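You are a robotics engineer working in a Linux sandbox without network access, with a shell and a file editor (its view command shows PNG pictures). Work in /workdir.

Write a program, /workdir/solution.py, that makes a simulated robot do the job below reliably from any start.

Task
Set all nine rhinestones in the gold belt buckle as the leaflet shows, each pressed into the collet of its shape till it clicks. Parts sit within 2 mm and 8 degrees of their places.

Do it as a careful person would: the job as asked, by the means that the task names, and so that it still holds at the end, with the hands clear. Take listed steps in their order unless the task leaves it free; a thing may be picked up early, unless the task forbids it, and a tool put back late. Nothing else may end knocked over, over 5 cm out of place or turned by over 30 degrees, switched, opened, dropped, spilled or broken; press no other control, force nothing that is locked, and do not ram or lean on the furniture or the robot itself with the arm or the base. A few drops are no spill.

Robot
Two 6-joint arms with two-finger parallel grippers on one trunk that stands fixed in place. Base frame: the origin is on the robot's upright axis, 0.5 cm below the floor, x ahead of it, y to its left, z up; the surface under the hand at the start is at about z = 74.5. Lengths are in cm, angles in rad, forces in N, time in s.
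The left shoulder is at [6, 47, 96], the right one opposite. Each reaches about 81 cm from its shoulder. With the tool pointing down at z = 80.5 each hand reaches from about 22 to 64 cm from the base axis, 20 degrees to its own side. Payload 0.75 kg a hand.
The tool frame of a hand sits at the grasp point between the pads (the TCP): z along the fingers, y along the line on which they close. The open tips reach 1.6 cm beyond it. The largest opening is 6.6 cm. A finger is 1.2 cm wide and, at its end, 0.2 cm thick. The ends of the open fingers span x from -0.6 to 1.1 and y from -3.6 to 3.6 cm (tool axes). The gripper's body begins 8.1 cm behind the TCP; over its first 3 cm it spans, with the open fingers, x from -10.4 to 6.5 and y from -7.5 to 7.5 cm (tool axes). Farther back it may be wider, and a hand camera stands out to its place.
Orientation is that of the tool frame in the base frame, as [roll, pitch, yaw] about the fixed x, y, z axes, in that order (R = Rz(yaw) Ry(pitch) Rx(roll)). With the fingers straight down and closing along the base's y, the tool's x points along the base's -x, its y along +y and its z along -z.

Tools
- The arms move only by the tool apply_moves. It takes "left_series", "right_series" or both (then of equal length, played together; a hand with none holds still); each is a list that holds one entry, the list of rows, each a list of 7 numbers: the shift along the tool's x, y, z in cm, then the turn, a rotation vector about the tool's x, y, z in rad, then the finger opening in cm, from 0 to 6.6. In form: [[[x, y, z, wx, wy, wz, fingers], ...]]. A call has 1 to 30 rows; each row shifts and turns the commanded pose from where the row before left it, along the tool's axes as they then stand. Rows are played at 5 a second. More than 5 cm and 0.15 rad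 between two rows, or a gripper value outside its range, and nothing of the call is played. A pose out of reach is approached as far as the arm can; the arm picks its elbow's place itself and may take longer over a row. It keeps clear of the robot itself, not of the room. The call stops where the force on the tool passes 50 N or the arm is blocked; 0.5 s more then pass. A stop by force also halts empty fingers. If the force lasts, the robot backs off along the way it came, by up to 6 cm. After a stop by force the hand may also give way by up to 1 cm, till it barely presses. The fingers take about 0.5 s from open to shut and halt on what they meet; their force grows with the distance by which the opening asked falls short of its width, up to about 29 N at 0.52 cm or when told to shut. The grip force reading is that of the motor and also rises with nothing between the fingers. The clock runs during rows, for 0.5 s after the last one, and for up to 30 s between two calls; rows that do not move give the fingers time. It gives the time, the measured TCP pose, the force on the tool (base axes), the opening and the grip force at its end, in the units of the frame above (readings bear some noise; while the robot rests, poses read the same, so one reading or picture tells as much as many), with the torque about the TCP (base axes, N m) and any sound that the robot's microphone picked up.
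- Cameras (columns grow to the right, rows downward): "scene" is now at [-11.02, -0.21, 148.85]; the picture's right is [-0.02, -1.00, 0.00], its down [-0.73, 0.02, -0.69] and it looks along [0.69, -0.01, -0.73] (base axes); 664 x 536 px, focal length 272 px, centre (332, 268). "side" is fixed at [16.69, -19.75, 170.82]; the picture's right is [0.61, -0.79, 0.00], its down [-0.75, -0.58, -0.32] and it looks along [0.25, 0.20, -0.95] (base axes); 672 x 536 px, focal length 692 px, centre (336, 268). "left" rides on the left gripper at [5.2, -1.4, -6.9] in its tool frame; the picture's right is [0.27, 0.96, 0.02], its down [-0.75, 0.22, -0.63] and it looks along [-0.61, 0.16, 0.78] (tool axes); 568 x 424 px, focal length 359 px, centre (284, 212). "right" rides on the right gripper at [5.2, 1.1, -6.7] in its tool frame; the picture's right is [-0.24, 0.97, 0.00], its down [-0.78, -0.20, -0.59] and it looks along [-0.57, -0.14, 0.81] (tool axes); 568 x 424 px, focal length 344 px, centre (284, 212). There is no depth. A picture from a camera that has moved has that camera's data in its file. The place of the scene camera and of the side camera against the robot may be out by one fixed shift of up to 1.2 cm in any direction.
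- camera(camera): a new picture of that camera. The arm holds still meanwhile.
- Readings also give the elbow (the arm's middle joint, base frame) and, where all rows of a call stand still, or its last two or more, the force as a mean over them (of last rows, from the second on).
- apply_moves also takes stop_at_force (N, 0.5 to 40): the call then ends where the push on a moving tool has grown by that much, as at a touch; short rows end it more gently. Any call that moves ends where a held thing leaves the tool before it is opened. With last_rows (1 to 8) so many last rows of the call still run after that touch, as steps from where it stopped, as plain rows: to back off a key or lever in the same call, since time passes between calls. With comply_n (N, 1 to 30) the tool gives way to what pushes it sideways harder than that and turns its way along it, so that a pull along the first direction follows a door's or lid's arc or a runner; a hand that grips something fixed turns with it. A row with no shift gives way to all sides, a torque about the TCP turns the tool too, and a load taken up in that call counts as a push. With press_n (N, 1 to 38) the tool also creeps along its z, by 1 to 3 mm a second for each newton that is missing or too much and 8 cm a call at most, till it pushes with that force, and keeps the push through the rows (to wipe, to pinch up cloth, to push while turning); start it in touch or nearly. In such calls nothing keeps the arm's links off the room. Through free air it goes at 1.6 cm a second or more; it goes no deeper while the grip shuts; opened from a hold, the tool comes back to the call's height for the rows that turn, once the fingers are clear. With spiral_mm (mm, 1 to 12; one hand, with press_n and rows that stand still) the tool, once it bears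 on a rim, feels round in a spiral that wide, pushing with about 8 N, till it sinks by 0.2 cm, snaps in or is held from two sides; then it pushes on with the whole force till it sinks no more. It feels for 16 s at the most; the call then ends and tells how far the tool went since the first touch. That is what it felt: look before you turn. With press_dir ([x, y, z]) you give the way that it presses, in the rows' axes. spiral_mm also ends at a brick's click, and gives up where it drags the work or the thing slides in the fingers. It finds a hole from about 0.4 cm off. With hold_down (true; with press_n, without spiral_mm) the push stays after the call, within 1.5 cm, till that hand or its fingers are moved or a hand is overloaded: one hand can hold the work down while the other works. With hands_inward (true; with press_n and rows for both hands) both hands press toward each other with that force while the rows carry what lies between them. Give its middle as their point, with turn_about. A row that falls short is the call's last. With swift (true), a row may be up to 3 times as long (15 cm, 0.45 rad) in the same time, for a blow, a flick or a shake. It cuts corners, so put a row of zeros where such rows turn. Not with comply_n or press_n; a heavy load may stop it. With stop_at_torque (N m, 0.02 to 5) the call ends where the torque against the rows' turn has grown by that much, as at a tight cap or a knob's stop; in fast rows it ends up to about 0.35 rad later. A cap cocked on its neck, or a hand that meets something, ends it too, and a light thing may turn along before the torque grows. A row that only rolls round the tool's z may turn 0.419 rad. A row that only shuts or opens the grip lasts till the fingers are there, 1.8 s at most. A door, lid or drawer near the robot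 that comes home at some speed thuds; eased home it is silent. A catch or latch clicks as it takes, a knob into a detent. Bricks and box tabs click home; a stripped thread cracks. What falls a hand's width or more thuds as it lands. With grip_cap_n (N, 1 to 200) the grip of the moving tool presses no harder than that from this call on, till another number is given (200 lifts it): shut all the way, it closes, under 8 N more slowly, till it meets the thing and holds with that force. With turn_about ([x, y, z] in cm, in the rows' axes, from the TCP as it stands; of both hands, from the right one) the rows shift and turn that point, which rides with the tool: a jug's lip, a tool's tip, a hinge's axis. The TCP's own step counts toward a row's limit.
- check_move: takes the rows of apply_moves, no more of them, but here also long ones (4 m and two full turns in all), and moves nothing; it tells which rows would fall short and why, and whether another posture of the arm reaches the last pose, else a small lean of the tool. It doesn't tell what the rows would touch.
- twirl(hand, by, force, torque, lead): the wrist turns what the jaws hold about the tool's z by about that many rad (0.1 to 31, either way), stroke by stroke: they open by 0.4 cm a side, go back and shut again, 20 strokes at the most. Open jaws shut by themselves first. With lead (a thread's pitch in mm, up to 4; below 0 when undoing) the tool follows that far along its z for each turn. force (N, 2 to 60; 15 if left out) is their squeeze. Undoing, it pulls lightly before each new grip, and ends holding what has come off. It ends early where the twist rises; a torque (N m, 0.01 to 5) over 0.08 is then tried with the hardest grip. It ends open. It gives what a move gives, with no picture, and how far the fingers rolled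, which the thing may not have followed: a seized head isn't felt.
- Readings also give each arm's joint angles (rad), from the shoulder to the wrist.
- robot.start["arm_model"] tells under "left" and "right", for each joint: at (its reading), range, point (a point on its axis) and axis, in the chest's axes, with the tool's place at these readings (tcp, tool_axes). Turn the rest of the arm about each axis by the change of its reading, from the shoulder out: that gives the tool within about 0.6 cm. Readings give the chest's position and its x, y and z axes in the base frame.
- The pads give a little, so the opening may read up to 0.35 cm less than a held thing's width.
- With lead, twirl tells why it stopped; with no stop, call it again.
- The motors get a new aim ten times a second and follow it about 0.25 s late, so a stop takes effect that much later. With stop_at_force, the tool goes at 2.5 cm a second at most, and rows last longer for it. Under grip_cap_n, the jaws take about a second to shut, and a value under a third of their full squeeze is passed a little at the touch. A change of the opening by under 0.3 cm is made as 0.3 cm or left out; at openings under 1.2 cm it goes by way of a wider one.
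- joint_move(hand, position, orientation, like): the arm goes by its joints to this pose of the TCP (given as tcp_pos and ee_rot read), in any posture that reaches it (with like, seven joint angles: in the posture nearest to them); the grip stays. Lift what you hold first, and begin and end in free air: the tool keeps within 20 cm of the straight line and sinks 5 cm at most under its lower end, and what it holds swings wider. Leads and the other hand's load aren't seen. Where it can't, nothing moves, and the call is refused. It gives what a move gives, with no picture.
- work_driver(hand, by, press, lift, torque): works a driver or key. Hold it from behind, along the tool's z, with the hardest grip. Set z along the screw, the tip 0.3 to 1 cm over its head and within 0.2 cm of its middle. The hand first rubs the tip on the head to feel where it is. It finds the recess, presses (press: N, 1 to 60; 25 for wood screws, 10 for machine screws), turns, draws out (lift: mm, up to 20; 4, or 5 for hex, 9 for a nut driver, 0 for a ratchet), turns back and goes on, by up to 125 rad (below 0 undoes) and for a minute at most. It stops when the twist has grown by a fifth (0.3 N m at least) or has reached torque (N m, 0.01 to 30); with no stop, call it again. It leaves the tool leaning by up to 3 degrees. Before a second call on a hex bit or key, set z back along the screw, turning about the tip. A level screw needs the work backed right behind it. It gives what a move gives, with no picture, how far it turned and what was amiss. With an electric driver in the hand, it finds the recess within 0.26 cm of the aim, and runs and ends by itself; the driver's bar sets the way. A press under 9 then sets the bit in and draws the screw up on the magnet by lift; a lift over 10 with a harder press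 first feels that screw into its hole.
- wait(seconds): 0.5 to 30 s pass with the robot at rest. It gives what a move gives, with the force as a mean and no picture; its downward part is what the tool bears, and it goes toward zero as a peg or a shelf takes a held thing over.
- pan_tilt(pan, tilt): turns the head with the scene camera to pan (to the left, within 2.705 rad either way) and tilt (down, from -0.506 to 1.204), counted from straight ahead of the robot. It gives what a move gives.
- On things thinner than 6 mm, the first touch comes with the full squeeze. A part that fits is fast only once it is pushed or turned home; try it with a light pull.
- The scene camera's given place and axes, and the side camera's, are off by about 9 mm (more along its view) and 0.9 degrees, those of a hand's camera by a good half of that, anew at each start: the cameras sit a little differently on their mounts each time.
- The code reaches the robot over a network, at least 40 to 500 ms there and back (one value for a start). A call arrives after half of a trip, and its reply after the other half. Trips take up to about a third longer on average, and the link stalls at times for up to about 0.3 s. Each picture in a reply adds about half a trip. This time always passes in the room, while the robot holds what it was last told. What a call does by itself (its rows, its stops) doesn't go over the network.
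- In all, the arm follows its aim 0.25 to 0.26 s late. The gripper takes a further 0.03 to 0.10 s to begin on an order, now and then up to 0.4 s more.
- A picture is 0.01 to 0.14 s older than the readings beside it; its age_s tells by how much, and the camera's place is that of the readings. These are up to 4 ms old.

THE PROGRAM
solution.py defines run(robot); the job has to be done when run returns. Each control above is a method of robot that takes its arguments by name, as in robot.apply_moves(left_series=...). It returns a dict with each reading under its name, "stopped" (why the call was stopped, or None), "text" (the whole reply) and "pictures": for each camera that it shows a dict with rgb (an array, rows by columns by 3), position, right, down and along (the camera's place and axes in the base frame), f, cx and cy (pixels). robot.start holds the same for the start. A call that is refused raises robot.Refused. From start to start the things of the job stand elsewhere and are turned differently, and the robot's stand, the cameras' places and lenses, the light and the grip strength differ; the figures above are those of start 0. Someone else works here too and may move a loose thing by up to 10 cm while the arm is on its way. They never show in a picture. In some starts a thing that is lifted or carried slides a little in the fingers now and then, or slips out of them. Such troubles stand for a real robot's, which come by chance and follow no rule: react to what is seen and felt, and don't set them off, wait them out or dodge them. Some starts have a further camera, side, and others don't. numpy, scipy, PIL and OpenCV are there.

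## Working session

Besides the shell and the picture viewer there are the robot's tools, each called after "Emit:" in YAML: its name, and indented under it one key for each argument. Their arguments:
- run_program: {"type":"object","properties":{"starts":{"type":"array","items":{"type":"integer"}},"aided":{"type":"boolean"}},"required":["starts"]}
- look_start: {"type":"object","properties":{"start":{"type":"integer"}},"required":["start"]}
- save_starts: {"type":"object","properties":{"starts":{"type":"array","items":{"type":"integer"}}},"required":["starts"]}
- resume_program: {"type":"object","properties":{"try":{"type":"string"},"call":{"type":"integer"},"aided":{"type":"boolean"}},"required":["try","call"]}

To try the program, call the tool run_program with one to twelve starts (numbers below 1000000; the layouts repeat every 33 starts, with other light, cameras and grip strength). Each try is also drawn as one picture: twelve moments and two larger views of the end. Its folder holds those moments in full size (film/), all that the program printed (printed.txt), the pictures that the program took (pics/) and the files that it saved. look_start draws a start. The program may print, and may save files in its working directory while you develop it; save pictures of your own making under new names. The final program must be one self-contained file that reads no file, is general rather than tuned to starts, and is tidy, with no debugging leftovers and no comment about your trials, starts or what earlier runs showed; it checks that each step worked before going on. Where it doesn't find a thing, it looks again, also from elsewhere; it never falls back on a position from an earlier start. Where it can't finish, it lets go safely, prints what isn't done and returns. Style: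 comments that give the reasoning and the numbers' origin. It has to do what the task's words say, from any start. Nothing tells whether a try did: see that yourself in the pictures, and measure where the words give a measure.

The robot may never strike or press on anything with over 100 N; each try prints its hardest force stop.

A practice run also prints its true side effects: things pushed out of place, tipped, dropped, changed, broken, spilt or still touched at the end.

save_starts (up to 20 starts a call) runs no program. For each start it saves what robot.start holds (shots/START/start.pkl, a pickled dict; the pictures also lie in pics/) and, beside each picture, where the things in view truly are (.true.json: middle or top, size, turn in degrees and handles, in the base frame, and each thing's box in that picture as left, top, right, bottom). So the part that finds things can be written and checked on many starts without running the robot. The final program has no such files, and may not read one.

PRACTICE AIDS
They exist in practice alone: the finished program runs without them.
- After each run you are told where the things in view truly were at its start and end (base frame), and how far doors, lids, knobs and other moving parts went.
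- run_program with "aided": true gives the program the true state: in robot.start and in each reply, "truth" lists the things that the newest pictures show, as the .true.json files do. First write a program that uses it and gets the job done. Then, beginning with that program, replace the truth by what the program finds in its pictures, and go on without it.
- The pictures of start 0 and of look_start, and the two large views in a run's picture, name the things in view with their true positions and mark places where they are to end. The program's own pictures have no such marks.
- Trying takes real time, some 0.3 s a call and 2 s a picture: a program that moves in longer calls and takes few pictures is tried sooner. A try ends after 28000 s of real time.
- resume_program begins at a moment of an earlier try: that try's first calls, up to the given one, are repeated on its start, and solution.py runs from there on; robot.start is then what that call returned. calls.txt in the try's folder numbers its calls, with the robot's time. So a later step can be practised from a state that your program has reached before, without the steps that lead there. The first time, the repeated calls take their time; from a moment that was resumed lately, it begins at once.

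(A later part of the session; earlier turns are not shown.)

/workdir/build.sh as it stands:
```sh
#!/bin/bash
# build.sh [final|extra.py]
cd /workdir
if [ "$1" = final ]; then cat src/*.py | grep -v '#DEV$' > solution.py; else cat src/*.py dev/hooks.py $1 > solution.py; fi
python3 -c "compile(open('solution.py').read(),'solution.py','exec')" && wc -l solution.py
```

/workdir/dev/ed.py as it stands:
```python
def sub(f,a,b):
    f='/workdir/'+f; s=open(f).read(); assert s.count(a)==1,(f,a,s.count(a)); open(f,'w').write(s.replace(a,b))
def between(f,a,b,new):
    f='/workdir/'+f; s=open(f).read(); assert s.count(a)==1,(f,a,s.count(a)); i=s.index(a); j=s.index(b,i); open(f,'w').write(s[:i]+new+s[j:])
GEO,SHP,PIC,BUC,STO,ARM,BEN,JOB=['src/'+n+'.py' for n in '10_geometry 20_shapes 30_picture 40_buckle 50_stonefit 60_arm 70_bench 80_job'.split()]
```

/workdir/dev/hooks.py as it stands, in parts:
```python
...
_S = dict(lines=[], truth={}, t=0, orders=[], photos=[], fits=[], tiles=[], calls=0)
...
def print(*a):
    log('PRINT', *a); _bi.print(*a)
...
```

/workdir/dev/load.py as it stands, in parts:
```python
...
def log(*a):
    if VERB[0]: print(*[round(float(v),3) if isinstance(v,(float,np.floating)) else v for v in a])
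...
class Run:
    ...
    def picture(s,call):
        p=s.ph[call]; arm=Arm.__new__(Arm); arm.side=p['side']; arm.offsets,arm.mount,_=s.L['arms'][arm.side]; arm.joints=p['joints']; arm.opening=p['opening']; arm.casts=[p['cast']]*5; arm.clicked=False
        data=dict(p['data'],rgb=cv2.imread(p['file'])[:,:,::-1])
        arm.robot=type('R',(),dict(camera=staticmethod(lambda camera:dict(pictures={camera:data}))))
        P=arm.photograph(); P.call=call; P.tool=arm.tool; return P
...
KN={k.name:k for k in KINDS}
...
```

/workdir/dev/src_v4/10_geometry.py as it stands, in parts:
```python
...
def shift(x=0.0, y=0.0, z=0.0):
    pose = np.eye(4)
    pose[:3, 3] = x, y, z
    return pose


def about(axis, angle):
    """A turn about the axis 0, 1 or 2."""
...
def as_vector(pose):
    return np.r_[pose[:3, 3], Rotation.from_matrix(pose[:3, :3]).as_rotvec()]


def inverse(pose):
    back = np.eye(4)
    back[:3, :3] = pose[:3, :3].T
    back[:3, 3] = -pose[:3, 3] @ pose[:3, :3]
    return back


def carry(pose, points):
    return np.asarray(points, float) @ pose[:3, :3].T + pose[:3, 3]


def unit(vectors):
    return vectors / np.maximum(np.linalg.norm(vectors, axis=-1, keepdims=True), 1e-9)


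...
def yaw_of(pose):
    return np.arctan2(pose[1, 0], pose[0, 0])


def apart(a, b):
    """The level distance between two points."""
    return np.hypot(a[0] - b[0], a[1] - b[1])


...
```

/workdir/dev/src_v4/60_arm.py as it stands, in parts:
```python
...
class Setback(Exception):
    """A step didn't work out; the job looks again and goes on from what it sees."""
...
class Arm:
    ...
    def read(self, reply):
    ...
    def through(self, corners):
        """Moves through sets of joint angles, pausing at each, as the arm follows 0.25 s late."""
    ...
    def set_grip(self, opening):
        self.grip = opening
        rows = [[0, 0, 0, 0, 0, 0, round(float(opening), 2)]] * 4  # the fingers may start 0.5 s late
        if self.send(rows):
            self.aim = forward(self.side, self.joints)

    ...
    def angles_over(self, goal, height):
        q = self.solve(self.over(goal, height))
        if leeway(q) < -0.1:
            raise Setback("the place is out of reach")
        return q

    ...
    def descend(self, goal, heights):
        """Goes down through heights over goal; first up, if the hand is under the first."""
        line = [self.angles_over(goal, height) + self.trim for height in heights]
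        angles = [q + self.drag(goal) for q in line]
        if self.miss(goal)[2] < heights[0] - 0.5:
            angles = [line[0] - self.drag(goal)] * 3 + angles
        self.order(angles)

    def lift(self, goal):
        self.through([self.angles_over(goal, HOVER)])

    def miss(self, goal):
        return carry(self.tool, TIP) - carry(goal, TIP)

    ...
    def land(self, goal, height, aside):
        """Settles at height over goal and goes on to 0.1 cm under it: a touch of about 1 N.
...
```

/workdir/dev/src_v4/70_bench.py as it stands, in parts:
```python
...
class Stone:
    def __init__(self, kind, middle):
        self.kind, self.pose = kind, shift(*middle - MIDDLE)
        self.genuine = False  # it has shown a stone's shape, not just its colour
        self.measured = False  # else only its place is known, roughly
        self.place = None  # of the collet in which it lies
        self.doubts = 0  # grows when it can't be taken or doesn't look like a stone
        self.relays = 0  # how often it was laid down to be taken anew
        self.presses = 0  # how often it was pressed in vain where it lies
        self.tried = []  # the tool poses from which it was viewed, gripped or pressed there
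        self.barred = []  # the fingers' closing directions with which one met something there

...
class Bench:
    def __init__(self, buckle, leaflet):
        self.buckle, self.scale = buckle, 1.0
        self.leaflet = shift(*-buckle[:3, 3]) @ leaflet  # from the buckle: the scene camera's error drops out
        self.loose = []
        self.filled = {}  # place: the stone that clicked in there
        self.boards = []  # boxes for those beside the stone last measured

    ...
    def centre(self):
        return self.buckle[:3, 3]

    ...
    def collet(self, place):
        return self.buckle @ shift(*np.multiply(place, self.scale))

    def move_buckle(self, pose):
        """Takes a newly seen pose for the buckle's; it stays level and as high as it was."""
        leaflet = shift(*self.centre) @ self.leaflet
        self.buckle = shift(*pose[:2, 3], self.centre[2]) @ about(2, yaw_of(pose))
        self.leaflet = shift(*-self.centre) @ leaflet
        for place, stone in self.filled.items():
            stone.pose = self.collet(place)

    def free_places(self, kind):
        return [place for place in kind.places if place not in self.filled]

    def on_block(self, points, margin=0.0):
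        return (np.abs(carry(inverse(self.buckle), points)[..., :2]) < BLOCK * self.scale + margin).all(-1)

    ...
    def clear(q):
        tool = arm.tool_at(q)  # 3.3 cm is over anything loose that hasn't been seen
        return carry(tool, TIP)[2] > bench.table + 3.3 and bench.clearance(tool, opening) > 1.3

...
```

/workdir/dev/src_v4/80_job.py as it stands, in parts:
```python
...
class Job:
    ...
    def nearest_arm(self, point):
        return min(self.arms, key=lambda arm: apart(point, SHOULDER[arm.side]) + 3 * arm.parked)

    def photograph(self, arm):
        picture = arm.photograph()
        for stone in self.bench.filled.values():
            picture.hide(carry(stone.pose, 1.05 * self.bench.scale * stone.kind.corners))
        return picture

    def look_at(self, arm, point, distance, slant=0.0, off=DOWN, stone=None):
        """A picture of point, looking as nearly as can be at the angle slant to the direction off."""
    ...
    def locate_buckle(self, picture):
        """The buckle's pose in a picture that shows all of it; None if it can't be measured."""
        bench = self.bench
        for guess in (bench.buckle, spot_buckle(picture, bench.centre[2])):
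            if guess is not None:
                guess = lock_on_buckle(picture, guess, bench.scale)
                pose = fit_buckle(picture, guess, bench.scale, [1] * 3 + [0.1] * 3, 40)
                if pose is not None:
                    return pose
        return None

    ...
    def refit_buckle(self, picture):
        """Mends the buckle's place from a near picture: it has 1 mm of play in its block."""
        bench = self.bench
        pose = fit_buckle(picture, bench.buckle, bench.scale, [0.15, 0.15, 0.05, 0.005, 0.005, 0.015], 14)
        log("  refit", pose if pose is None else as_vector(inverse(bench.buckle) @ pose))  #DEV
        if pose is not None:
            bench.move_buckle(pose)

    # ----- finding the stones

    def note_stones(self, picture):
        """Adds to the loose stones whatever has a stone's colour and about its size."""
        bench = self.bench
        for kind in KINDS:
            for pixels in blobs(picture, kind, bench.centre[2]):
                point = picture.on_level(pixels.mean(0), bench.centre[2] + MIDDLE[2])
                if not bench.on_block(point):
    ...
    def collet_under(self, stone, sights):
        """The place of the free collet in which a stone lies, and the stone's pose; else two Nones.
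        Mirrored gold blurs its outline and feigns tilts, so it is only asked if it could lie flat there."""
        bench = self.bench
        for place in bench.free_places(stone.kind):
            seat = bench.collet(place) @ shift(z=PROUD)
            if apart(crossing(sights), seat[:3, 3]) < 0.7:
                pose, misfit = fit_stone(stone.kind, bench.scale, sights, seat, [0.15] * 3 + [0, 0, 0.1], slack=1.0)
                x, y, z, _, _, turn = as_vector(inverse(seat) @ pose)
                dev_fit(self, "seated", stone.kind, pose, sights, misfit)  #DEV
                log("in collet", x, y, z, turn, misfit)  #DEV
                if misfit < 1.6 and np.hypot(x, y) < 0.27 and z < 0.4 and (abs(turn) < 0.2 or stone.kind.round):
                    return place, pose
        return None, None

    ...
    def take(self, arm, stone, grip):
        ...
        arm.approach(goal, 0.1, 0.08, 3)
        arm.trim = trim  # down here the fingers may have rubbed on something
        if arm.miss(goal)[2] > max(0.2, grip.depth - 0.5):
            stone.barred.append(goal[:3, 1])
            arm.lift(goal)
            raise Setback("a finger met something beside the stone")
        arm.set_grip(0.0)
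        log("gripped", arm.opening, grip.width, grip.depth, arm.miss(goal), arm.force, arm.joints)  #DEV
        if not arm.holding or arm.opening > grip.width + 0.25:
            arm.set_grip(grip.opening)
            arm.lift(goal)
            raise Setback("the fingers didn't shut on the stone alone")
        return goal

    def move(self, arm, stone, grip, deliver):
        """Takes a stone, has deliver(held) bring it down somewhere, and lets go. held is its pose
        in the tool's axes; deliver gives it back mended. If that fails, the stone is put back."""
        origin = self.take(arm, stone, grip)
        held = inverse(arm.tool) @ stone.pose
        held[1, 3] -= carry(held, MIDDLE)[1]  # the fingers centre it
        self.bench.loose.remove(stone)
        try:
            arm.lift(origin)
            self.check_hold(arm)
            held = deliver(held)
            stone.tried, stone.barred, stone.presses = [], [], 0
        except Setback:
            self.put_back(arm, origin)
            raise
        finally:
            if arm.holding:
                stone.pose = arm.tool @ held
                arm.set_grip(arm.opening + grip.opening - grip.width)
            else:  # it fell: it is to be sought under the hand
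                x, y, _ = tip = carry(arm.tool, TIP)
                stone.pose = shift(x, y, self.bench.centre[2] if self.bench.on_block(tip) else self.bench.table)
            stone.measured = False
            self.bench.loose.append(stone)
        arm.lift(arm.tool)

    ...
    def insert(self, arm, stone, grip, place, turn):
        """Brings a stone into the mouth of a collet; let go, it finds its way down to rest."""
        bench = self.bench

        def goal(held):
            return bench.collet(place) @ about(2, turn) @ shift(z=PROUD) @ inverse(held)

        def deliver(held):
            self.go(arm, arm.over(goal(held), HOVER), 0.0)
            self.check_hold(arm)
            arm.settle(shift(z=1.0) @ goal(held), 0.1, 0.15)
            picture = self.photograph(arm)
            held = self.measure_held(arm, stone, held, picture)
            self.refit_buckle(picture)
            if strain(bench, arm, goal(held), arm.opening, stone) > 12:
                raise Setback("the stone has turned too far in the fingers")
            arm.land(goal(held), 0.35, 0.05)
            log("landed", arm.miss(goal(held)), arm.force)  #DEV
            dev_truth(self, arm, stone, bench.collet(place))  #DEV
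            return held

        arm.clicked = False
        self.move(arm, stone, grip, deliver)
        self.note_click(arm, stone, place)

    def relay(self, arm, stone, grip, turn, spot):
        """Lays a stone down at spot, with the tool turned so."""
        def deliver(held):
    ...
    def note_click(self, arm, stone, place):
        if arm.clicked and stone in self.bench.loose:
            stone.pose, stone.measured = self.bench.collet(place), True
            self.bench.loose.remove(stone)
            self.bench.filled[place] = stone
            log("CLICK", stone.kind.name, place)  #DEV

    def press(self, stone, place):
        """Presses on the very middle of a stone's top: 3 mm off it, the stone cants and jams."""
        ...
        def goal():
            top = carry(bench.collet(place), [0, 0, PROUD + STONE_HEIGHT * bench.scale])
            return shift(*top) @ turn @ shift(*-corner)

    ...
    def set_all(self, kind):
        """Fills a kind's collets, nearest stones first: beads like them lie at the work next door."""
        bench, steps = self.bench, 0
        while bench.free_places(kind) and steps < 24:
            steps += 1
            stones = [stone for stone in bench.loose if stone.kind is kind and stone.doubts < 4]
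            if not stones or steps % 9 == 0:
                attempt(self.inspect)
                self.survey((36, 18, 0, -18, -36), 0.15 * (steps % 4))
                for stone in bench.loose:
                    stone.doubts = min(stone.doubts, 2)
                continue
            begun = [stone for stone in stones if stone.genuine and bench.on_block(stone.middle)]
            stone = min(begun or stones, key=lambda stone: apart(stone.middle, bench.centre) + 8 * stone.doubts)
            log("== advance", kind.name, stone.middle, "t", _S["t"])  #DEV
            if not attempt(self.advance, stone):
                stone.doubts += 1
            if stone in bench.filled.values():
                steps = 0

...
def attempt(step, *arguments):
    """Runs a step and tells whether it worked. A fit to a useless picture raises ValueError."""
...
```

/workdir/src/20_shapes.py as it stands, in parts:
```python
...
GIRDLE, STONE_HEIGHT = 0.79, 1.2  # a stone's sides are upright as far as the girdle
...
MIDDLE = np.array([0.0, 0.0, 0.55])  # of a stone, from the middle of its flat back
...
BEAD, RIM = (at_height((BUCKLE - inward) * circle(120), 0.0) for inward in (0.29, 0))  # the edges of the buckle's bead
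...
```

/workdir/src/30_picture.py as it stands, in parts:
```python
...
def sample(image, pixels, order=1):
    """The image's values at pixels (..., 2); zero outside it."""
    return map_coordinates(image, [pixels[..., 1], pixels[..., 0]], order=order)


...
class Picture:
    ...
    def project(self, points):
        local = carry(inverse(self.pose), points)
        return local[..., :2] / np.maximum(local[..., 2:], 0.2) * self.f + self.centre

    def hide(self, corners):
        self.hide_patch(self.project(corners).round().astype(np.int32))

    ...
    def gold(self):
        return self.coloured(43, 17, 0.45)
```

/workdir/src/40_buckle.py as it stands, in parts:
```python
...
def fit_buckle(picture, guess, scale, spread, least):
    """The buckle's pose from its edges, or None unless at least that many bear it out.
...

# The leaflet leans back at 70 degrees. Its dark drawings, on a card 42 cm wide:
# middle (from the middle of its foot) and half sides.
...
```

```bash
cd /workdir && cat dev/state.py | cut -c1-260; echo ------; cat dev/x_grip.py | cut -c1-200 | head -30; ls runs; tail -25 runs/019_start16/solution.py | cut -c1-200
```

```text
import sys,pickle,numpy as np
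L=pickle.load(open(f'/workdir/runs/{sys.argv[1]}/log.pkl','rb'))
print('def restore(job):')
for i,s in enumerate(('left','right')):
    o,m,g=L['arms'][s]; print(f'    a=job.arms[{i}]; a.offsets=np.array({o.tolist()}); a.mount=np.array({m.tolist()})\n    a.grip=float(np.clip(a.opening,0,6.6)); a.parked=a.tool[2,3]>100; a.aim=forward(a.side,a.joints+a.sag(a.joints)); a.send(a.rows_to(shift(
b,s,l=L['bench']; print(f'    job.bench=Bench(np.array({b.tolist()}),np.eye(4)); job.bench.scale={s}; job.bench.leaflet=np.array({l.tolist()})')
------

def _work(self):
    self.find_bench(); self.measure_arms(); self.survey(0.0)
    bench=self.bench; rng=np.random.default_rng(int(abs(bench.centre[0])*1e5)); out=[]
    for n in range(44):
        kind=KINDS[[2,2,2,2,1,3,2,0][n%8]]
        c=[s for s in bench.loose if s.kind is kind and s.doubts<2 and apart(s.middle,bench.centre)<25]
        if not c: continue
        stone=min(c,key=lambda s:apart(s.middle,bench.centre-[13,0,0]))
        arm=self.nearest_arm(stone.middle)
        try:
            self.measure_stone(arm,stone)
            if tilt_of(stone.pose)>0.1 or apart(stone.middle,bench.centre-[13,0,0])>8:
                spot=bench.relay_spot(stone)
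                cost,arm,grip,turn=min((plan_relay(bench,a,stone,spot) for a in self.arms),key=lambda p:p[0]); arm.cap=5
                log('RELAY',cost)
                self.relay(arm,stone,grip,turn,spot); continue
            for _ in range(3000):
                x=[rng.uniform(0,2*np.pi),rng.choice([-1,1,1])*rng.uniform(0.3,0.8),rng.uniform(-.55,.55),0,rng.uniform(.15,.45),0.9]
                grip=Grip(bench,kind,stone.pose,*x)
                if strain(bench,arm,grip.tool,grip.opening,stone)<0.3: break
            else: stone.doubts+=1; continue
            arm.cap=float(rng.choice([3,3,7,7,200]))
            rec=dict(kind=kind.name,x=x,cap=arm.cap,pose=stone.pose,call=_S['calls'],width=grip.width,scale=bench.scale); out.append(rec)
            t0=_near(kind,stone.middle); rec['t0']=t0
            try:
                goal=self.take(arm,stone,grip)
            except Setback as e:
                rec['fail']=str(e); goal=grip.tool
            rec.update(pose=stone.pose,tool=arm.tool,o1=arm.opening,f=arm.reply[arm.side+'_gripper_force'])
001_start0
003_start1
004_start6
004_start9
005_start6
005_start9
006_start6
007_start6
008_start9
009_start6
010_start6
011_start6
012_start6
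013_start6
014_start6
015_start6
016_start16
016_start3
016_start7
016_start8
017_start1
017_start11
017_start12
017_start2
017_start5
017_start9
018_start0
018_start10
018_start11
018_start13
018_start14
018_start15
018_start16
018_start3
018_start4
018_start7
019_start16
020_start1
020_start11
020_start12
020_start17
020_start18
020_start19
020_start2
020_start36
020_start41
020_start5
021_start17
021_start37
021_start39
021_start42
021_start43
021_start46
021_start49
021_start69
021_start73
021_start80
import cv2, numpy as np
def run(robot):
    print(robot.start['left_tcp_pos'], robot.start['left_contact_force'], robot.start['left_wrist_torque'], robot.start['left_joint angles'])
    robot.pan_tilt(pan=0.2, tilt=1.1); T=[]
    for c in ('scene','side','left'):
        try: im=robot.camera(camera=c)['pictures'][c]['rgb']
        except Exception as e: continue
        im=(255*(np.asarray(im)/255)**.5).astype(np.uint8)
        if c=='scene': im=im[168:368,208:456]
        T.append(cv2.resize(im,(620,500),interpolation=cv2.INTER_CUBIC))
    cv2.imwrite('v.png',np.hstack(T)[:,:,::-1])
```

```bash
cd /workdir && grep -n "heard: pop" runs/021_start37/log.txt | cut -c1-200; awk -F'[][]' '($2>=460 && $2<=467)' runs/021_start37/log.txt | cut -c1-250; sed -n 448,466p runs/021_start37/calls.txt | tr '\n' ';'; cat dev/state.py | sed -n 5p | cut -c200-; tail -22 runs/015_start6/solution.py | cut -c1-200
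```

```text
533:[518] TEXT heard: pop | stops so far: 1, the hardest at 50 N
2080:[1461] TEXT heard: pop | stops so far: 2, the hardest at 51 N
[460] TEXT stops so far: 1, the hardest at 50 N
[460]   settle 0 [ 0.032  0.024 -0.128] [  1.   8. -13.   4.   1.  -3.] 0.96
[461] TEXT stops so far: 1, the hardest at 50 N
[461]   settle 1 [-0.094 -0.078  0.05 ] [ 1.  4. -6.  3. -5. -0.] 0.82
[462] TEXT stops so far: 1, the hardest at 50 N
[462]   settle 2 [0.042 0.019 0.054] [  2.   6. -10.   1.  -2.   2.] 0.79
[463] TEXT stops so far: 1, the hardest at 50 N
[463] gripped 1.18 1.315 0.795 [-0.013 -0.067  0.042] [-3.53  3.09  2.43] [-0.845  1.053  0.79   0.196  1.04  -0.729]
[464] TEXT stops so far: 1, the hardest at 50 N
[465] TEXT stops so far: 1, the hardest at 50 N | stopped in row 5 (left hand): the held thing left the tool; the commanded pose is now the measured one
[466] TEXT stops so far: 1, the hardest at 50 N
[467] TEXT stops so far: 1, the hardest at 50 N
[467] PRINT Setback: the left arm stopped: stopped in row 5 (left hand): the held thing left the tool; the commanded pose is now the measured one
[467] == advance pointed purple [45.833  1.715 76.979] t 972.9
448 930.9 s camera;449 933.1 s apply_moves;450 933.2 s camera;451 937.1 s apply_moves;452 937.2 s camera;453 941.9 s apply_moves;454 942.0 s camera;455 951.0 s apply_moves;456 951.8 s joint_move;457 957.2 s apply_moves;458 959.0 s apply_moves;459 959.0 s camera;460 961.0 s apply_moves;461 963.3 s apply_moves;462 965.8 s apply_moves;463 967.4 s apply_moves;464 969.2 s apply_moves;465 971.0 s apply_moves;466 972.0 s apply_moves;ard(a.side,a.joints+a.sag(a.joints)); a.send(a.rows_to(shift(z=4)@a.aim)); a.reset_aim()')
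    a.grip=float(np.clip(a.opening,0,6.6)); a.parked=a.tool[2,3]>100; a.aim=forward(a.side,a.joints+a.sag(a.joints)); a.send(a.rows_to(shift(z=4)@a.aim)); a.reset_aim()
    a=job.arms[1]; a.offsets=np.array([-0.02232671510670826, 0.0002000467912362689, 0.0022239474356814423, 0.026149674368071935, 0.03888135960875264, -0.06549182908880335]); a.mount=np.array([[-0.1533
    a.grip=float(np.clip(a.opening,0,6.6)); a.parked=a.tool[2,3]>100; a.aim=forward(a.side,a.joints+a.sag(a.joints)); a.send(a.rows_to(shift(z=4)@a.aim)); a.reset_aim()
    job.bench=Bench(np.array([[0.09920405676488198, 0.9950671108630764, 0.0, 48.51521965305616], [-0.9950671108630764, 0.09920405676488192, 0.0, -1.848770089109603], [0.0, 0.0, 1.0, 76.04909951833298]
def work(job):
    restore(job); L,R=job.arms
    for a in job.arms: a.parked=False; job.park(a)
    L.grip=2.2
    T=shift(36,0,92)@pointing(np.radians(120),-.3); L.through([L.solve(T)]); q=L.solve(T)
    for pt,dist in (([0,0,-1.0],18),([0,0,-6],25)):
        p=carry(T,pt); ray=R.mount[:3,:3]@unit(np.array([0,-.2,1.]))
        best=None
        for h,l in itertools.product(np.arange(0,6.3,.1),np.arange(-1.3,1.3,.05)):
            t=shift(*p)@pointing(h,l)@shift(*-(R.mount[:3,3]+dist*ray)); s=R.solve(t)
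            if s is not None and s[1]<1.1 and s[2]>.5 and s[2]<2.9 and s[4]>.2 and s[4]<2.1 and abs(s[5])<2.9 and abs(s[3])<2.5:
                c=abs((t[:3,:3]@ray)@T[:3,2])+.02*np.abs(s[3:]).sum()
                if best is None or c<best[0]: best=(c,s)
        log(best); R.through([best[1]])
        for a in np.arange(-2.75,2.8,np.pi/4 if dist==18 else np.pi/2):
            q[5]=a; L.through([q]); P=R.photograph(); _S['photos'][-1]['other']=(L.tool,L.opening)
        R.parked=False; job.park(R)
Job.work=work
```

```bash
cd /workdir && cat > dev/t31.py <<'E'
exec(open('dev/load.py').read())
import re
def oval(picture, pose, scale):
    rings = picture.project(carry(pose, [0.9 * scale * RIM, 1.1 * scale * RIM]))
    inside, outside = sample(picture.gold(), rings, 0)[:, sample(1 - picture.hidden, rings, 0).all(0)]
    return (inside > outside).sum()/max(len(inside),1), len(inside)
rng=np.random.default_rng(0); out=[]
for name in [os.path.basename(d) for d in glob.glob('runs/02[01]_*') if '21_start37' not in d and '20_start17' not in d]:
    R=Run(name); L=open(R.dir+'/log.txt').read().split('\n'); filled=[]
    for l in L:
        m=re.match(r'\[(\d+)\] CLICK (\w+ \w+) (.*)',l)
        if m: filled.append((KN[m[2]],eval(m[3])))
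        m=re.match(r'\[(\d+)\]   refit',l)
        if not m: continue
        P=R.picture(int(m[1]))
        for k,p in filled: P.hide(carry(R.buckle@shift(*np.multiply(p,R.scale)),1.05*R.scale*k.corners))
        d=unit(rng.normal(size=2))
        out.append([*oval(P,R.buckle,R.scale)]+[oval(P,R.buckle@shift(*d*s),R.scale)[0] for s in (1,2,4,8)])
print(len(out)); print(np.percentile(out,[0,1,5,50,95,99,100],axis=0))
E
python3 dev/t31.py
```

```text
500
[[  0.444  10.      0.      0.      0.      0.   ]
 [  0.643  15.99    0.      0.      0.      0.   ]
 [  0.823  20.      0.04    0.      0.      0.   ]
 [  0.99   49.      0.397   0.201   0.111   0.02 ]
 [  1.    100.1     0.828   0.449   0.305   0.172]
 [  1.    116.01    0.959   0.6     0.467   0.308]
 [  1.    120.      1.      1.      0.667   0.4  ]]
```

```bash
cd /workdir && diff -rq src dev/src_v4; grep -n "refit_buckle\|note_click\|def inspect\|\.lost\|stuck" src/*.py
```

```text
Files src/20_shapes.py and dev/src_v4/20_shapes.py differ
Files src/30_picture.py and dev/src_v4/30_picture.py differ
Files src/40_buckle.py and dev/src_v4/40_buckle.py differ
Files src/50_stonefit.py and dev/src_v4/50_stonefit.py differ
src/80_job.py:122:    def refit_buckle(self, picture):
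src/80_job.py:200:            self.refit_buckle(aside[0])
src/80_job.py:338:            self.refit_buckle(picture)
src/80_job.py:348:        self.note_click(arm, stone, place)
src/80_job.py:364:    def note_click(self, arm, stone, place):
src/80_job.py:387:        self.refit_buckle(self.photograph(arm))
src/80_job.py:390:        self.note_click(arm, stone, place)
src/80_job.py:396:    def inspect(self):
```

```bash
cd /workdir && python3 - <<'E'
exec(open('dev/ed.py').read())
sub(BUC,'''# The leaflet leans back''','''def oval_shows(picture, pose, scale):
    """Whether the gold ends about where pose puts the buckle's rim. That holds for
    nearly all of the rim in view if it is right, and for a fifth if it is 2 cm off."""
    rings = picture.project(carry(pose, [0.9 * scale * RIM, 1.1 * scale * RIM]))
    inside, outside = sample(picture.gold(), rings, 0)[:, sample(1 - picture.hidden, rings, 0).all(0)]
    return (inside > outside).sum() >= 0.4 * len(inside)


# The leaflet leans back''')
sub(BEN,'''        self.loose = []
        self.filled = {}''','''        self.lost = False  # the buckle didn't show at its place
        self.loose = []
        self.filled = {}''')
between(BEN,'    def move_buckle','    def free_places','''    def move_buckle(self, pose):
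        """Takes a newly measured pose for the buckle's, if there is one and it is as high
        as before (a picture tells that to 0.07 cm). Tells whether it did."""
        if pose is None or abs(pose[2, 3] - self.centre[2]) > 0.12:
            return False
        leaflet = shift(*self.centre) @ self.leaflet
        self.buckle, self.lost = shift(*pose[:2, 3], self.centre[2]) @ about(2, yaw_of(pose)), False
        self.leaflet = shift(*-self.centre) @ leaflet
        for place, stone in self.filled.items():
            stone.pose = self.collet(place)
        return True

''')
sub(BEN,'''        self.doubts = 0  #''','''        self.stuck = False  # pulled at, it brought the buckle along
        self.doubts = 0  #''')
between(JOB,'    def refit_buckle','    # ----- finding the stones','''    def refit_buckle(self, picture):
        """Mends the buckle's place from a near picture, as it has 2 mm of play in its block. Tells if it could."""
        bench = self.bench
        pose = fit_buckle(picture, bench.buckle, bench.scale, [0.15, 0.15, 0.05, 0.005, 0.005, 0.015], 14)
        log("  refit", pose if pose is None else as_vector(inverse(bench.buckle) @ pose))  #DEV
        return bench.move_buckle(pose)

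    def confirm_buckle(self, picture):
        bench = self.bench
        if not self.refit_buckle(picture) and not oval_shows(picture, bench.buckle, bench.scale):
            bench.lost = True
            raise Setback("the buckle isn't where it was")

    def view_whole(self):
        """A picture of the whole buckle, in which its place was measured anew."""
        bench = self.bench
        for distance, slant in ((15, 0.5), (14, 0.1), (22, 0.3)):
            picture = self.look_at(self.nearest_arm(bench.centre), bench.centre + MIDDLE, distance, slant)
            pose = self.locate_buckle(picture)
            log("inspect", pose if pose is None else as_vector(inverse(bench.buckle) @ pose))  #DEV
            if bench.move_buckle(pose):
                return picture
        self.confirm_buckle(picture)
        return picture

''')
sub(JOB,'            self.refit_buckle(aside[0])','            self.confirm_buckle(aside[0])')
sub(JOB,'''            self.refit_buckle(picture)
            if strain''','''            self.confirm_buckle(picture)
            if strain''')
sub(JOB,'''                if misfit < 1.6 and np.hypot(x, y) < 0.27 and z < 0.4 and (abs(turn) < 0.2 or stone.kind.round):
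                    return place, pose''','''                fits = misfit < 1.6 and np.hypot(x, y) < 0.27 and z < 0.4 and (abs(turn) < 0.2 or stone.kind.round)
                if fits or stone.stuck:
                    return place, pose''')
between(JOB,'''        if not arm.holding or arm.opening > grip.width + 0.25:''','''    def move(self''','''        try:
            if not arm.holding or arm.opening > grip.width + 0.25:
                raise Setback("the fingers didn't shut on the stone alone")
            if any(apart(stone.middle, bench.collet(place)[:3, 3]) < 1 for place in stone.kind.places):
                self.try_pull(arm, stone, goal)
        except Setback:
            arm.set_grip(grip.opening)
            arm.lift(goal)
            raise
        return goal

    def try_pull(self, arm, stone, goal):
        """Raises a stone from a collet by 0.6 cm and looks if the buckle stays: the buckle is
        loose, and a stuck stone would take it out of its block. Such a one is lowered again."""
        arm.through([arm.angles_over(goal, 0.6) - arm.angles_over(goal, 0.0) + arm.joints])
        log("  pulled", arm.miss(goal), arm.force, arm.opening)  #DEV
        if not self.refit_buckle(self.photograph(arm)):
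            stone.stuck, stone.presses = True, 0
            arm.descend(goal, [0.3, 0.0])
            raise Setback(f"the {stone.kind.name} stone sticks in its collet")

''')
sub(JOB,'''        arm.clicked = False
        self.move(arm, stone, grip, deliver)
        self.note_click(arm, stone, place)
''','''        arm.clicked = False
        try:
            self.move(arm, stone, grip, deliver)
        finally:
            self.note_click(arm, stone, place)
''')
sub(JOB,'''        arm.clicked = False
        stone.presses += 1
''','''        arm.clicked = stone.stuck = False
        stone.presses += 1
''')
sub(JOB,'''        self.refit_buckle(self.photograph(arm))
        arm.land(goal(), 0.35, 0.05)
        arm.press(goal(), corner)
        self.note_click(arm, stone, place)
''','''        self.confirm_buckle(self.photograph(arm))
        try:
            arm.land(goal(), 0.35, 0.05)
            arm.press(goal(), corner)
        finally:  # a click counts even where the arm stops by force with it
            self.note_click(arm, stone, place)
''')
sub(JOB,'''        bench = self.bench
        picture = self.look_at(self.nearest_arm(bench.centre), bench.centre + [0, 0, STONE_HEIGHT], 15, 0.5)
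        pose = self.locate_buckle(picture)
        log("inspect", pose if pose is None else as_vector(inverse(bench.buckle) @ pose))  #DEV
        if pose is not None:
            bench.move_buckle(pose)
        pops''','''        bench, picture = self.bench, self.view_whole()
        pops''')
sub(JOB,'''            steps += 1
            stones = [''','''            steps += 1
            if bench.lost and not attempt(self.inspect):
                return
            stones = [''')
E
sed -n '/def confirm_buckle/,/finding the stones/p' src/80_job.py; ./build.sh
```

```text
    def confirm_buckle(self, picture):
        bench = self.bench
        if not self.refit_buckle(picture) and not oval_shows(picture, bench.buckle, bench.scale):
            bench.lost = True
            raise Setback("the buckle isn't where it was")

    def view_whole(self):
        """A picture of the whole buckle, in which its place was measured anew."""
        bench = self.bench
        for distance, slant in ((15, 0.5), (14, 0.1), (22, 0.3)):
            picture = self.look_at(self.nearest_arm(bench.centre), bench.centre + MIDDLE, distance, slant)
            pose = self.locate_buckle(picture)
            log("inspect", pose if pose is None else as_vector(inverse(bench.buckle) @ pose))  #DEV
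            if bench.move_buckle(pose):
                return picture
        self.confirm_buckle(picture)
        return picture

    # ----- finding the stones
1775 solution.py
```

```bash
cd /workdir && python3 - <<'E'
exec(open('dev/ed.py').read())
sub(JOB,'''        self.confirm_buckle(picture)
        return picture

    # ----- finding the stones''','''        risen = pose is not None and pose[2, 3] > bench.centre[2] + 0.45
        bench.lost = risen or not oval_shows(picture, bench.buckle, bench.scale)
        if bench.lost:
            raise Setback("the buckle doesn't show in its block")
        return picture

    # ----- finding the stones''')
E
cat > dev/x_stress.py <<'E'

# stress test of the recoveries: retake unpressed, pull seated, press off-centre, wrong belief of the buckle
_press=Job.press; _advance=Job.advance; _insert=Job.insert
def _mode(job,stone):
    if 'n' not in _S: _S['n']=int(abs(job.bench.centre[0])*1000)
    return ['retake','seated','jam','seated','jam','belief'][(_S['n']+len(job.bench.filled))%6]
def _once(job):
    k=('done',len(job.bench.filled))
    if k in _S: return False
    _S[k]=1; return True
def press(self,stone,place):
    bench=self.bench
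    if stone not in bench.loose: return _press(self,stone,place)
    m=_mode(self,stone)
    if m=='retake' and _once(self):
        print('TEST retake'); stone.presses=3; return
    if m=='jam' and _once(self):
        a=np.random.default_rng(_S['calls']).uniform(0,6.3); off=0.42*np.array([np.cos(a),np.sin(a),0]); print('TEST jam',off.round(2))
        land,pr=Arm.land,Arm.press
        Arm.land=lambda s,g,*x: land(s,shift(*off)@g,*x); Arm.press=lambda s,g,c: pr(s,shift(*off)@g,c)
        try: return _press(self,stone,place)
        finally: Arm.land,Arm.press=land,pr
    if m=='seated' and _once(self):
        _press(self,stone,place)
        print('TEST seated'); del bench.filled[place]; bench.loose.append(stone); stone.presses=3
        ok=attempt(self.advance,stone); pops=sum(len(a.pops) for a in self.arms); print('  went on' if ok else '  stopped',stone.stuck,'pops',pops)
        if not ok and not pops:
            self.arms[0].clicked=True; self.note_click(self.arms[0],stone,place)
        for a in self.arms: a.pops.clear()
        attempt(self.inspect); return
    _press(self,stone,place)
def insert(self,arm,stone,*a):
    if _mode(self,stone)=='belief' and _once(self):
        print('TEST belief'); self.bench.move_buckle(shift(-1.5,3.5,0)@self.bench.buckle@about(2,0.12))
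    _insert(self,arm,stone,*a)
Job.press=press; Job.insert=insert
E
./build.sh dev/x_stress.py
```

```text
1814 solution.py
```

Emit:
run_program:
  starts: [37,39,1,5,12,18]
  aided: true

```text
start 37: the program ran to its end; ended at 761 s after 381 calls; force stops 0; side effects: none; picture: runs/022_start37/film.png
truly, at the start (base frame, cm): oblong red rhinestone middle [36.8, 22.7, 74.5], turned -144.0 degrees; square green rhinestone middle [47.3, -17.2, 75.5], turned -1.0 degrees; square green rhinestone middle [40.3, 9.4, 74.5], turned -8.0 degrees; pointed purple rhinestone middle [54.1, -3.6, 74.5], turned -66.0 degrees; pointed purple rhinestone middle [32.3, 14.4, 74.5], turned 105.0 degrees; round pink rhinestone middle [59.2, 5.1, 74.5], turned 35.0 degrees; round pink rhinestone middle [46.1, 23.7, 75.5], turned -130.0 degrees; round pink rhinestone middle [55.9, 27.7, 75.5], turned 81.0 degrees; round pink rhinestone middle [54.9, -23.7, 74.5], turned -127.0 degrees; stone board middle [49.6, 25.6, 74.4], turned -78.0 degrees; stone board middle [47.6, -13.3, 74.4], turned -98.0 degrees; gold belt buckle middle [49.7, 7.3, 76.6], turned -89.0 degrees; red barrel bead middle [43.9, -26.4, 76.0], turned -42.0 degrees; gold spacer bead middle [40.6, -30.1, 75.4], turned -42.0 degrees; faceted blue bead middle [47.7, -29.9, 75.7], turned -42.0 degrees; faceted pink bead middle [37.2, -33.8, 75.7], turned -42.0 degrees
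truly, at the end (base frame, cm): oblong red rhinestone middle [33.5, 6.8, 74.8], turned -179.0 degrees; square green rhinestone middle [37.0, 6.9, 74.8], turned -179.0 degrees; square green rhinestone middle [30.0, 6.8, 74.8], turned 91.0 degrees; pointed purple rhinestone middle [54.1, -3.6, 74.5], turned -66.0 degrees; pointed purple rhinestone middle [32.3, 14.4, 74.5], turned 105.0 degrees; round pink rhinestone middle [59.2, 5.1, 74.5], turned 35.0 degrees; round pink rhinestone middle [46.1, 23.7, 75.5], turned -130.0 degrees; round pink rhinestone middle [55.9, 27.7, 75.5], turned 81.0 degrees; round pink rhinestone middle [54.9, -23.7, 74.5], turned -127.0 degrees; faceted pink bead middle [37.2, -33.8, 75.7], turned -42.0 degrees; round cream bead middle [41.0, -37.3, 75.6], turned -42.0 degrees; gold spacer bead middle [40.6, -30.1, 75.4], turned -42.0 degrees; bare gold stem middle [48.8, -50.7, 83.4], turned -89.0 degrees; gold spacer bead middle [44.4, -33.6, 75.4], turned -42.0 degrees; bead board middle [42.5, -31.8, 74.4], turned -42.0 degrees; red barrel bead middle [43.9, -26.4, 76.0], turned -42.0 degrees
TEST seated
Setback: the left arm stopped: stopped in row 4 (left hand): the held thing left the tool; the commanded pose is now the measured one
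  stopped False pops 0
TEST jam [ 0.03 -0.42  0.  ]
Setback: the square green stone didn't click
TEST seated
  went on False pops 0
Setback: the buckle doesn't show in its block
Setback: the buckle doesn't show in its block
Setback: the buckle doesn't show in its block
Setback: the buckle doesn't show in its block
Setback: the buckle doesn't show in its block
Setback: the buckle doesn't show in its block
Setback: the buckle doesn't show in its block
Setback: the buckle doesn't show in its block
Setback: the buckle doesn't show in its block
Setback: the buckle doesn't show in its block
Setback: the buckle doesn't show in its block
Setback: the buckle doesn't show in its block
Setback: the buckle doesn't show in its block
Not done: 1 of the square green stones
Not done: 2 of the pointed purple stones
Not done: 4 of the round pink stones

start 39: the program ran to its end; ended at 1826 s after 789 calls; force stops 0; side effects: none; picture: runs/022_start39/film.png
truly, at the start (base frame, cm): oblong red rhinestone middle [38.9, -11.8, 74.1], turned 120.0 degrees; square green rhinestone middle [39.6, -1.1, 74.1], turned -134.0 degrees; square green rhinestone middle [46.0, 24.7, 74.1], turned 33.0 degrees; pointed purple rhinestone middle [35.5, -6.2, 74.1], turned -13.0 degrees; pointed purple rhinestone middle [34.0, 3.6, 74.1], turned -20.0 degrees; round pink rhinestone middle [58.8, -8.9, 74.1], turned 1.0 degrees; round pink rhinestone middle [50.3, -16.7, 75.0], turned 101.0 degrees; round pink rhinestone middle [37.7, 6.8, 74.1], turned 9.0 degrees; round pink rhinestone middle [57.1, 6.3, 74.1], turned -98.0 degrees; stone board middle [46.5, 16.7, 73.9], turned -87.0 degrees; gold belt buckle middle [48.8, -1.3, 76.2], turned -84.0 degrees; stone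 board middle [50.0, -21.6, 73.9], turned -85.0 degrees; red barrel bead middle [46.2, -36.6, 75.5], turned -34.0 degrees
truly, at the end (base frame, cm): oblong red rhinestone middle [48.8, -1.3, 76.7], turned -83.0 degrees; square green rhinestone middle [49.2, -4.8, 76.7], turned -85.0 degrees; square green rhinestone middle [48.4, 2.2, 76.7], turned -174.0 degrees; pointed purple rhinestone middle [49.6, -7.8, 76.7], turned 97.0 degrees; pointed purple rhinestone middle [48.1, 5.2, 76.7], turned -83.0 degrees; round pink rhinestone middle [52.3, -2.9, 76.7], turned 156.0 degrees; round pink rhinestone middle [45.8, -3.7, 76.7], turned -24.0 degrees; round pink rhinestone middle [51.8, 1.0, 76.7], turned -85.0 degrees; round pink rhinestone middle [45.4, 0.3, 76.7], turned -154.0 degrees; faceted pink bead middle [40.9, -44.5, 75.2], turned -34.0 degrees; gold spacer bead middle [43.5, -40.6, 74.8], turned -34.0 degrees; round cream bead middle [45.0, -47.3, 75.1], turned -34.0 degrees; red barrel bead middle [46.2, -36.6, 75.5], turned -34.0 degrees; bead board middle [45.6, -41.9, 73.9], turned -34.0 degrees; gold spacer bead middle [47.7, -43.3, 74.8], turned -34.0 degrees; faceted blue bead middle [50.3, -39.3, 75.2], turned -34.0 degrees
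Left out a view: there is no view of the place
TEST belief
Setback: the buckle isn't where it was
TEST retake
TEST seated
Setback: the square green stone sticks in its collet
  stopped True pops 0
TEST jam [-0.19  0.37  0.  ]
Setback: the pointed purple stone didn't click
TEST seated
Setback: the pointed purple stone sticks in its collet
  stopped True pops 0
TEST jam [-0.18 -0.38  0.  ]
Setback: the round pink stone didn't click
TEST belief
Setback: the buckle isn't where it was
TEST retake
TEST seated
Setback: the round pink stone sticks in its collet
  stopped True pops 0

start 1: the program ran to its end; ended at 1730 s after 727 calls; force stops 0; side effects: none; picture: runs/022_start1/film.png
truly, at the start (base frame, cm): oblong red rhinestone middle [46.0, 16.5, 75.0], turned 156.0 degrees; square green rhinestone middle [58.9, -29.5, 73.9], turned -24.0 degrees; square green rhinestone middle [40.4, 20.7, 75.0], turned -154.0 degrees; pointed purple rhinestone middle [37.3, -17.6, 73.9], turned 156.0 degrees; pointed purple rhinestone middle [38.8, 26.4, 73.9], turned -118.0 degrees; round pink rhinestone middle [56.4, -7.1, 73.9], turned -19.0 degrees; round pink rhinestone middle [39.7, -28.2, 73.9], turned -134.0 degrees; round pink rhinestone middle [36.6, -1.2, 73.9], turned -110.0 degrees; round pink rhinestone middle [31.9, -21.5, 73.9], turned 98.0 degrees; stone board middle [40.3, 16.7, 73.8], turned -81.0 degrees; gold belt buckle middle [46.6, 0.6, 75.9], turned -83.0 degrees; stone board middle [50.0, -18.6, 73.8], turned 57.0 degrees
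truly, at the end (base frame, cm): oblong red rhinestone middle [46.7, 0.6, 76.5], turned -82.0 degrees; square green rhinestone middle [47.2, -2.8, 76.5], turned 9.0 degrees; square green rhinestone middle [46.2, 4.0, 76.5], turned 98.0 degrees; pointed purple rhinestone middle [47.6, -5.7, 76.5], turned 97.0 degrees; pointed purple rhinestone middle [45.7, 7.0, 76.5], turned -81.0 degrees; round pink rhinestone middle [43.8, -1.8, 76.5], turned -17.0 degrees; round pink rhinestone middle [50.1, -0.9, 76.5], turned -22.0 degrees; round pink rhinestone middle [43.2, 2.1, 76.5], turned 101.0 degrees; round pink rhinestone middle [49.5, 3.0, 76.5], turned -171.0 degrees; round cream bead middle [46.9, -42.7, 74.9], turned -90.0 degrees; faceted pink bead middle [46.9, -37.8, 75.0], turned -90.0 degrees; gold spacer bead middle [51.7, -42.7, 74.7], turned -90.0 degrees; gold spacer bead middle [51.7, -37.8, 74.7], turned -90.0 degrees; bead board middle [51.7, -40.2, 73.8], turned -90.0 degrees; bare gold stem middle [52.2, -57.2, 82.6], turned -83.0 degrees; faceted blue bead middle [56.4, -42.7, 75.0], turned -90.0 degrees
TEST belief
Setback: the left arm stopped: stopped in row 5 (left hand): the held thing left the tool; the commanded pose is now the measured one
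Setback: the buckle isn't where it was
TEST retake
TEST seated
Setback: the square green stone sticks in its collet
  stopped True pops 0
TEST jam [-0.3  -0.29  0.  ]
TEST seated
Setback: the pointed purple stone sticks in its collet
  stopped True pops 0
TEST jam [-0.41  0.08  0.  ]
TEST belief
Setback: the buckle isn't where it was
TEST retake
TEST seated
Setback: the right hand met something on its way down
  stopped False pops 0

start 5: the program ran to its end; ended at 923 s after 442 calls; force stops 0; side effects: none; picture: runs/022_start5/film.png
truly, at the start (base frame, cm): oblong red rhinestone middle [50.1, 12.1, 75.0], turned 120.0 degrees; square green rhinestone middle [49.6, -26.3, 75.0], turned 160.0 degrees; square green rhinestone middle [27.4, -8.4, 74.1], turned -66.0 degrees; pointed purple rhinestone middle [33.4, -31.5, 74.1], turned -27.0 degrees; pointed purple rhinestone middle [28.5, 9.5, 74.1], turned -95.0 degrees; round pink rhinestone middle [53.7, 20.1, 74.1], turned 150.0 degrees; round pink rhinestone middle [53.3, -34.6, 74.1], turned -56.0 degrees; round pink rhinestone middle [52.0, -38.5, 74.1], turned -46.0 degrees; round pink rhinestone middle [48.0, -36.3, 74.1], turned -154.0 degrees; stone board middle [50.0, -23.5, 73.9], turned -95.0 degrees; stone board middle [41.8, 10.4, 73.9], turned -88.0 degrees; red barrel bead middle [40.7, -45.2, 75.3], turned -33.0 degrees; faceted blue bead middle [44.8, -47.8, 75.1], turned -33.0 degrees; gold belt buckle middle [45.6, -6.8, 76.1], turned -85.0 degrees; gold spacer bead middle [38.2, -49.1, 74.8], turned -33.0 degrees; gold spacer bead middle [42.3, -51.8, 74.8], turned -33.0 degrees
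truly, at the end (base frame, cm): oblong red rhinestone middle [26.5, -9.0, 74.3], turned 9.0 degrees; square green rhinestone middle [23.1, -9.6, 74.3], turned 99.0 degrees; square green rhinestone middle [29.9, -8.5, 74.3], turned -171.0 degrees; pointed purple rhinestone middle [33.4, -31.5, 74.1], turned -27.0 degrees; pointed purple rhinestone middle [32.9, -8.0, 74.3], turned 10.0 degrees; round pink rhinestone middle [53.7, 20.1, 74.1], turned 150.0 degrees; round pink rhinestone middle [53.3, -34.6, 74.1], turned -56.0 degrees; round pink rhinestone middle [52.0, -38.5, 74.1], turned -46.0 degrees; round pink rhinestone middle [48.0, -36.3, 74.1], turned -154.0 degrees; red barrel bead middle [40.7, -45.2, 75.3], turned -33.0 degrees; gold spacer bead middle [38.2, -49.1, 74.8], turned -33.0 degrees; faceted pink bead middle [35.6, -53.1, 75.1], turned -33.0 degrees; bead board middle [40.2, -50.4, 73.9], turned -33.0 degrees; faceted blue bead middle [44.8, -47.8, 75.1], turned -33.0 degrees; gold spacer bead middle [42.3, -51.8, 74.8], turned -33.0 degrees; round cream bead middle [39.8, -55.7, 75.0], turned -33.0 degrees
TEST jam [0.2  0.37 0.  ]
TEST belief
Setback: the buckle isn't where it was
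TEST retake
TEST seated
  went on False pops 0
Setback: the buckle doesn't show in its block
Setback: the buckle doesn't show in its block
Setback: the buckle doesn't show in its block
Setback: the buckle doesn't show in its block
Setback: the buckle doesn't show in its block
Setback: the buckle doesn't show in its block
Setback: the buckle doesn't show in its block
Setback: the buckle doesn't show in its block
Setback: the buckle doesn't show in its block
Not done: 2 of the pointed purple stones
Not done: 4 of the round pink stones

start 12: the program ran to its end; ended at 1584 s after 798 calls; force stops 0; side effects: none; picture: runs/022_start12/film.png
truly, at the start (base frame, cm): oblong red rhinestone middle [40.2, -0.2, 75.7], turned 103.0 degrees; square green rhinestone middle [26.5, -11.9, 74.8], turned 119.0 degrees; square green rhinestone middle [29.2, -7.1, 74.8], turned -30.0 degrees; pointed purple rhinestone middle [52.5, -18.0, 74.8], turned 124.0 degrees; pointed purple rhinestone middle [35.7, 6.3, 75.7], turned 112.0 degrees; round pink rhinestone middle [27.7, 1.2, 74.8], turned 120.0 degrees; round pink rhinestone middle [48.3, -31.0, 74.8], turned -42.0 degrees; round pink rhinestone middle [23.5, -42.1, 74.8], turned 99.0 degrees; round pink rhinestone middle [29.0, -24.8, 74.8], turned 112.0 degrees; stone board middle [40.9, 2.7, 74.6], turned -92.0 degrees; gold belt buckle middle [41.1, -17.4, 76.9], turned -101.0 degrees; stone board middle [36.1, -34.4, 74.6], turned -93.0 degrees; faceted pink bead middle [32.9, -48.8, 75.9], turned -140.0 degrees; gold spacer bead middle [36.1, -52.6, 75.6], turned -140.0 degrees; red barrel bead middle [39.3, -56.4, 76.1], turned -140.0 degrees; round cream bead middle [28.9, -52.1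, 75.8], turned -140.0 degrees
truly, at the end (base frame, cm): oblong red rhinestone middle [41.2, -17.4, 77.5], turned 81.0 degrees; square green rhinestone middle [41.8, -13.8, 77.5], turned -100.0 degrees; square green rhinestone middle [40.5, -20.9, 77.5], turned 170.0 degrees; pointed purple rhinestone middle [42.3, -10.7, 77.5], turned -99.0 degrees; pointed purple rhinestone middle [40.0, -24.0, 77.5], turned -100.0 degrees; round pink rhinestone middle [44.8, -15.9, 77.5], turned -71.0 degrees; round pink rhinestone middle [37.5, -18.8, 77.5], turned -39.0 degrees; round pink rhinestone middle [44.1, -19.9, 77.5], turned -94.0 degrees; round pink rhinestone middle [38.2, -14.8, 77.5], turned 20.0 degrees; faceted pink bead middle [32.9, -48.8, 75.9], turned -140.0 degrees; round cream bead middle [28.9, -52.1, 75.8], turned -140.0 degrees; gold spacer bead middle [36.1, -52.6, 75.6], turned -140.0 degrees; stone board middle [36.1, -34.4, 74.6], turned -93.0 degrees; gold spacer bead middle [32.1, -55.9, 75.6], turned -140.0 degrees; bead board middle [34.1, -54.3, 74.6], turned -140.0 degrees; red barrel bead middle [39.3, -56.4, 76.1], turned -140.0 degrees
TEST jam [0.38 0.18 0.  ]
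TEST seated
Setback: the square green stone sticks in its collet
  stopped True pops 0
TEST jam [-0.41 -0.1   0.  ]
TEST belief
Setback: the buckle isn't where it was
TEST retake
TEST seated
Setback: the round pink stone sticks in its collet
  stopped True pops 0
TEST jam [-0.27 -0.33  0.  ]
Setback: the round pink stone didn't click
Setback: the round pink stone isn't where it was
Setback: the round pink stone didn't click
Setback: the round pink stone didn't click
Setback: the round pink stone didn't click
TEST seated
Setback: the round pink stone sticks in its collet
  stopped True pops 0
TEST jam [-0.03  0.42  0.  ]

start 18: the program ran to its end; ended at 1971 s after 817 calls; force stops 0; side effects: none; picture: runs/022_start18/film.png
truly, at the start (base frame, cm): oblong red rhinestone middle [45.7, 19.0, 74.3], turned 171.0 degrees; square green rhinestone middle [46.0, -32.3, 74.3], turned 45.0 degrees; square green rhinestone middle [53.6, -19.9, 74.3], turned -168.0 degrees; pointed purple rhinestone middle [40.2, -20.3, 75.3], turned 80.0 degrees; pointed purple rhinestone middle [27.8, -5.4, 74.3], turned -25.0 degrees; round pink rhinestone middle [35.7, 21.1, 74.3], turned -138.0 degrees; round pink rhinestone middle [27.9, 6.8, 74.3], turned 15.0 degrees; round pink rhinestone middle [37.0, -1.2, 74.3], turned -145.0 degrees; round pink rhinestone middle [38.6, -5.5, 74.3], turned 159.0 degrees; stone board middle [38.7, -24.1, 74.2], turned -89.0 degrees; gold belt buckle middle [48.4, -4.7, 76.4], turned -87.0 degrees; stone board middle [44.7, 10.4, 74.2], turned 91.0 degrees
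truly, at the end (base frame, cm): oblong red rhinestone middle [48.4, -4.7, 76.9], turned 93.0 degrees; square green rhinestone middle [48.2, -1.2, 76.9], turned -87.0 degrees; square green rhinestone middle [48.6, -8.1, 76.9], turned -177.0 degrees; pointed purple rhinestone middle [48.7, -11.1, 76.9], turned 92.0 degrees; pointed purple rhinestone middle [48.1, 1.8, 76.9], turned 94.0 degrees; round pink rhinestone middle [51.5, -2.6, 76.9], turned 92.0 degrees; round pink rhinestone middle [45.1, -2.9, 76.9], turned -116.0 degrees; round pink rhinestone middle [45.3, -6.8, 76.9], turned 64.0 degrees; round pink rhinestone middle [51.7, -6.5, 76.9], turned -117.0 degrees; round cream bead middle [48.3, -50.6, 75.3], turned -114.0 degrees; faceted pink bead middle [50.3, -46.2, 75.4], turned -114.0 degrees; stone board middle [38.7, -24.1, 74.2], turned -89.0 degrees; gold spacer bead middle [52.6, -52.5, 75.0], turned -114.0 degrees; gold spacer bead middle [54.5, -48.1, 75.0], turned -114.0 degrees; bare gold stem middle [49.6, -62.7, 82.5], turned -87.0 degrees; bead board middle [53.5, -50.3, 74.2], turned -114.0 degrees
Left out a view: there is no view of the place
TEST retake
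TEST seated
Setback: the square green stone sticks in its collet
  stopped True pops 0
TEST jam [0.41 0.11 0.  ]
Setback: the square green stone didn't click
TEST seated
Setback: the pointed purple stone sticks in its collet
  stopped True pops 0
TEST jam [0.38 0.17 0.  ]
Setback: the pointed purple stone didn't click
TEST belief
Setback: the buckle isn't where it was
Setback: the round pink stone doesn't show from the side
TEST retake
TEST seated
Setback: the round pink stone sticks in its collet
  stopped True pops 0
TEST jam [-0.29  0.3   0.  ]
Setback: the round pink stone didn't click
```

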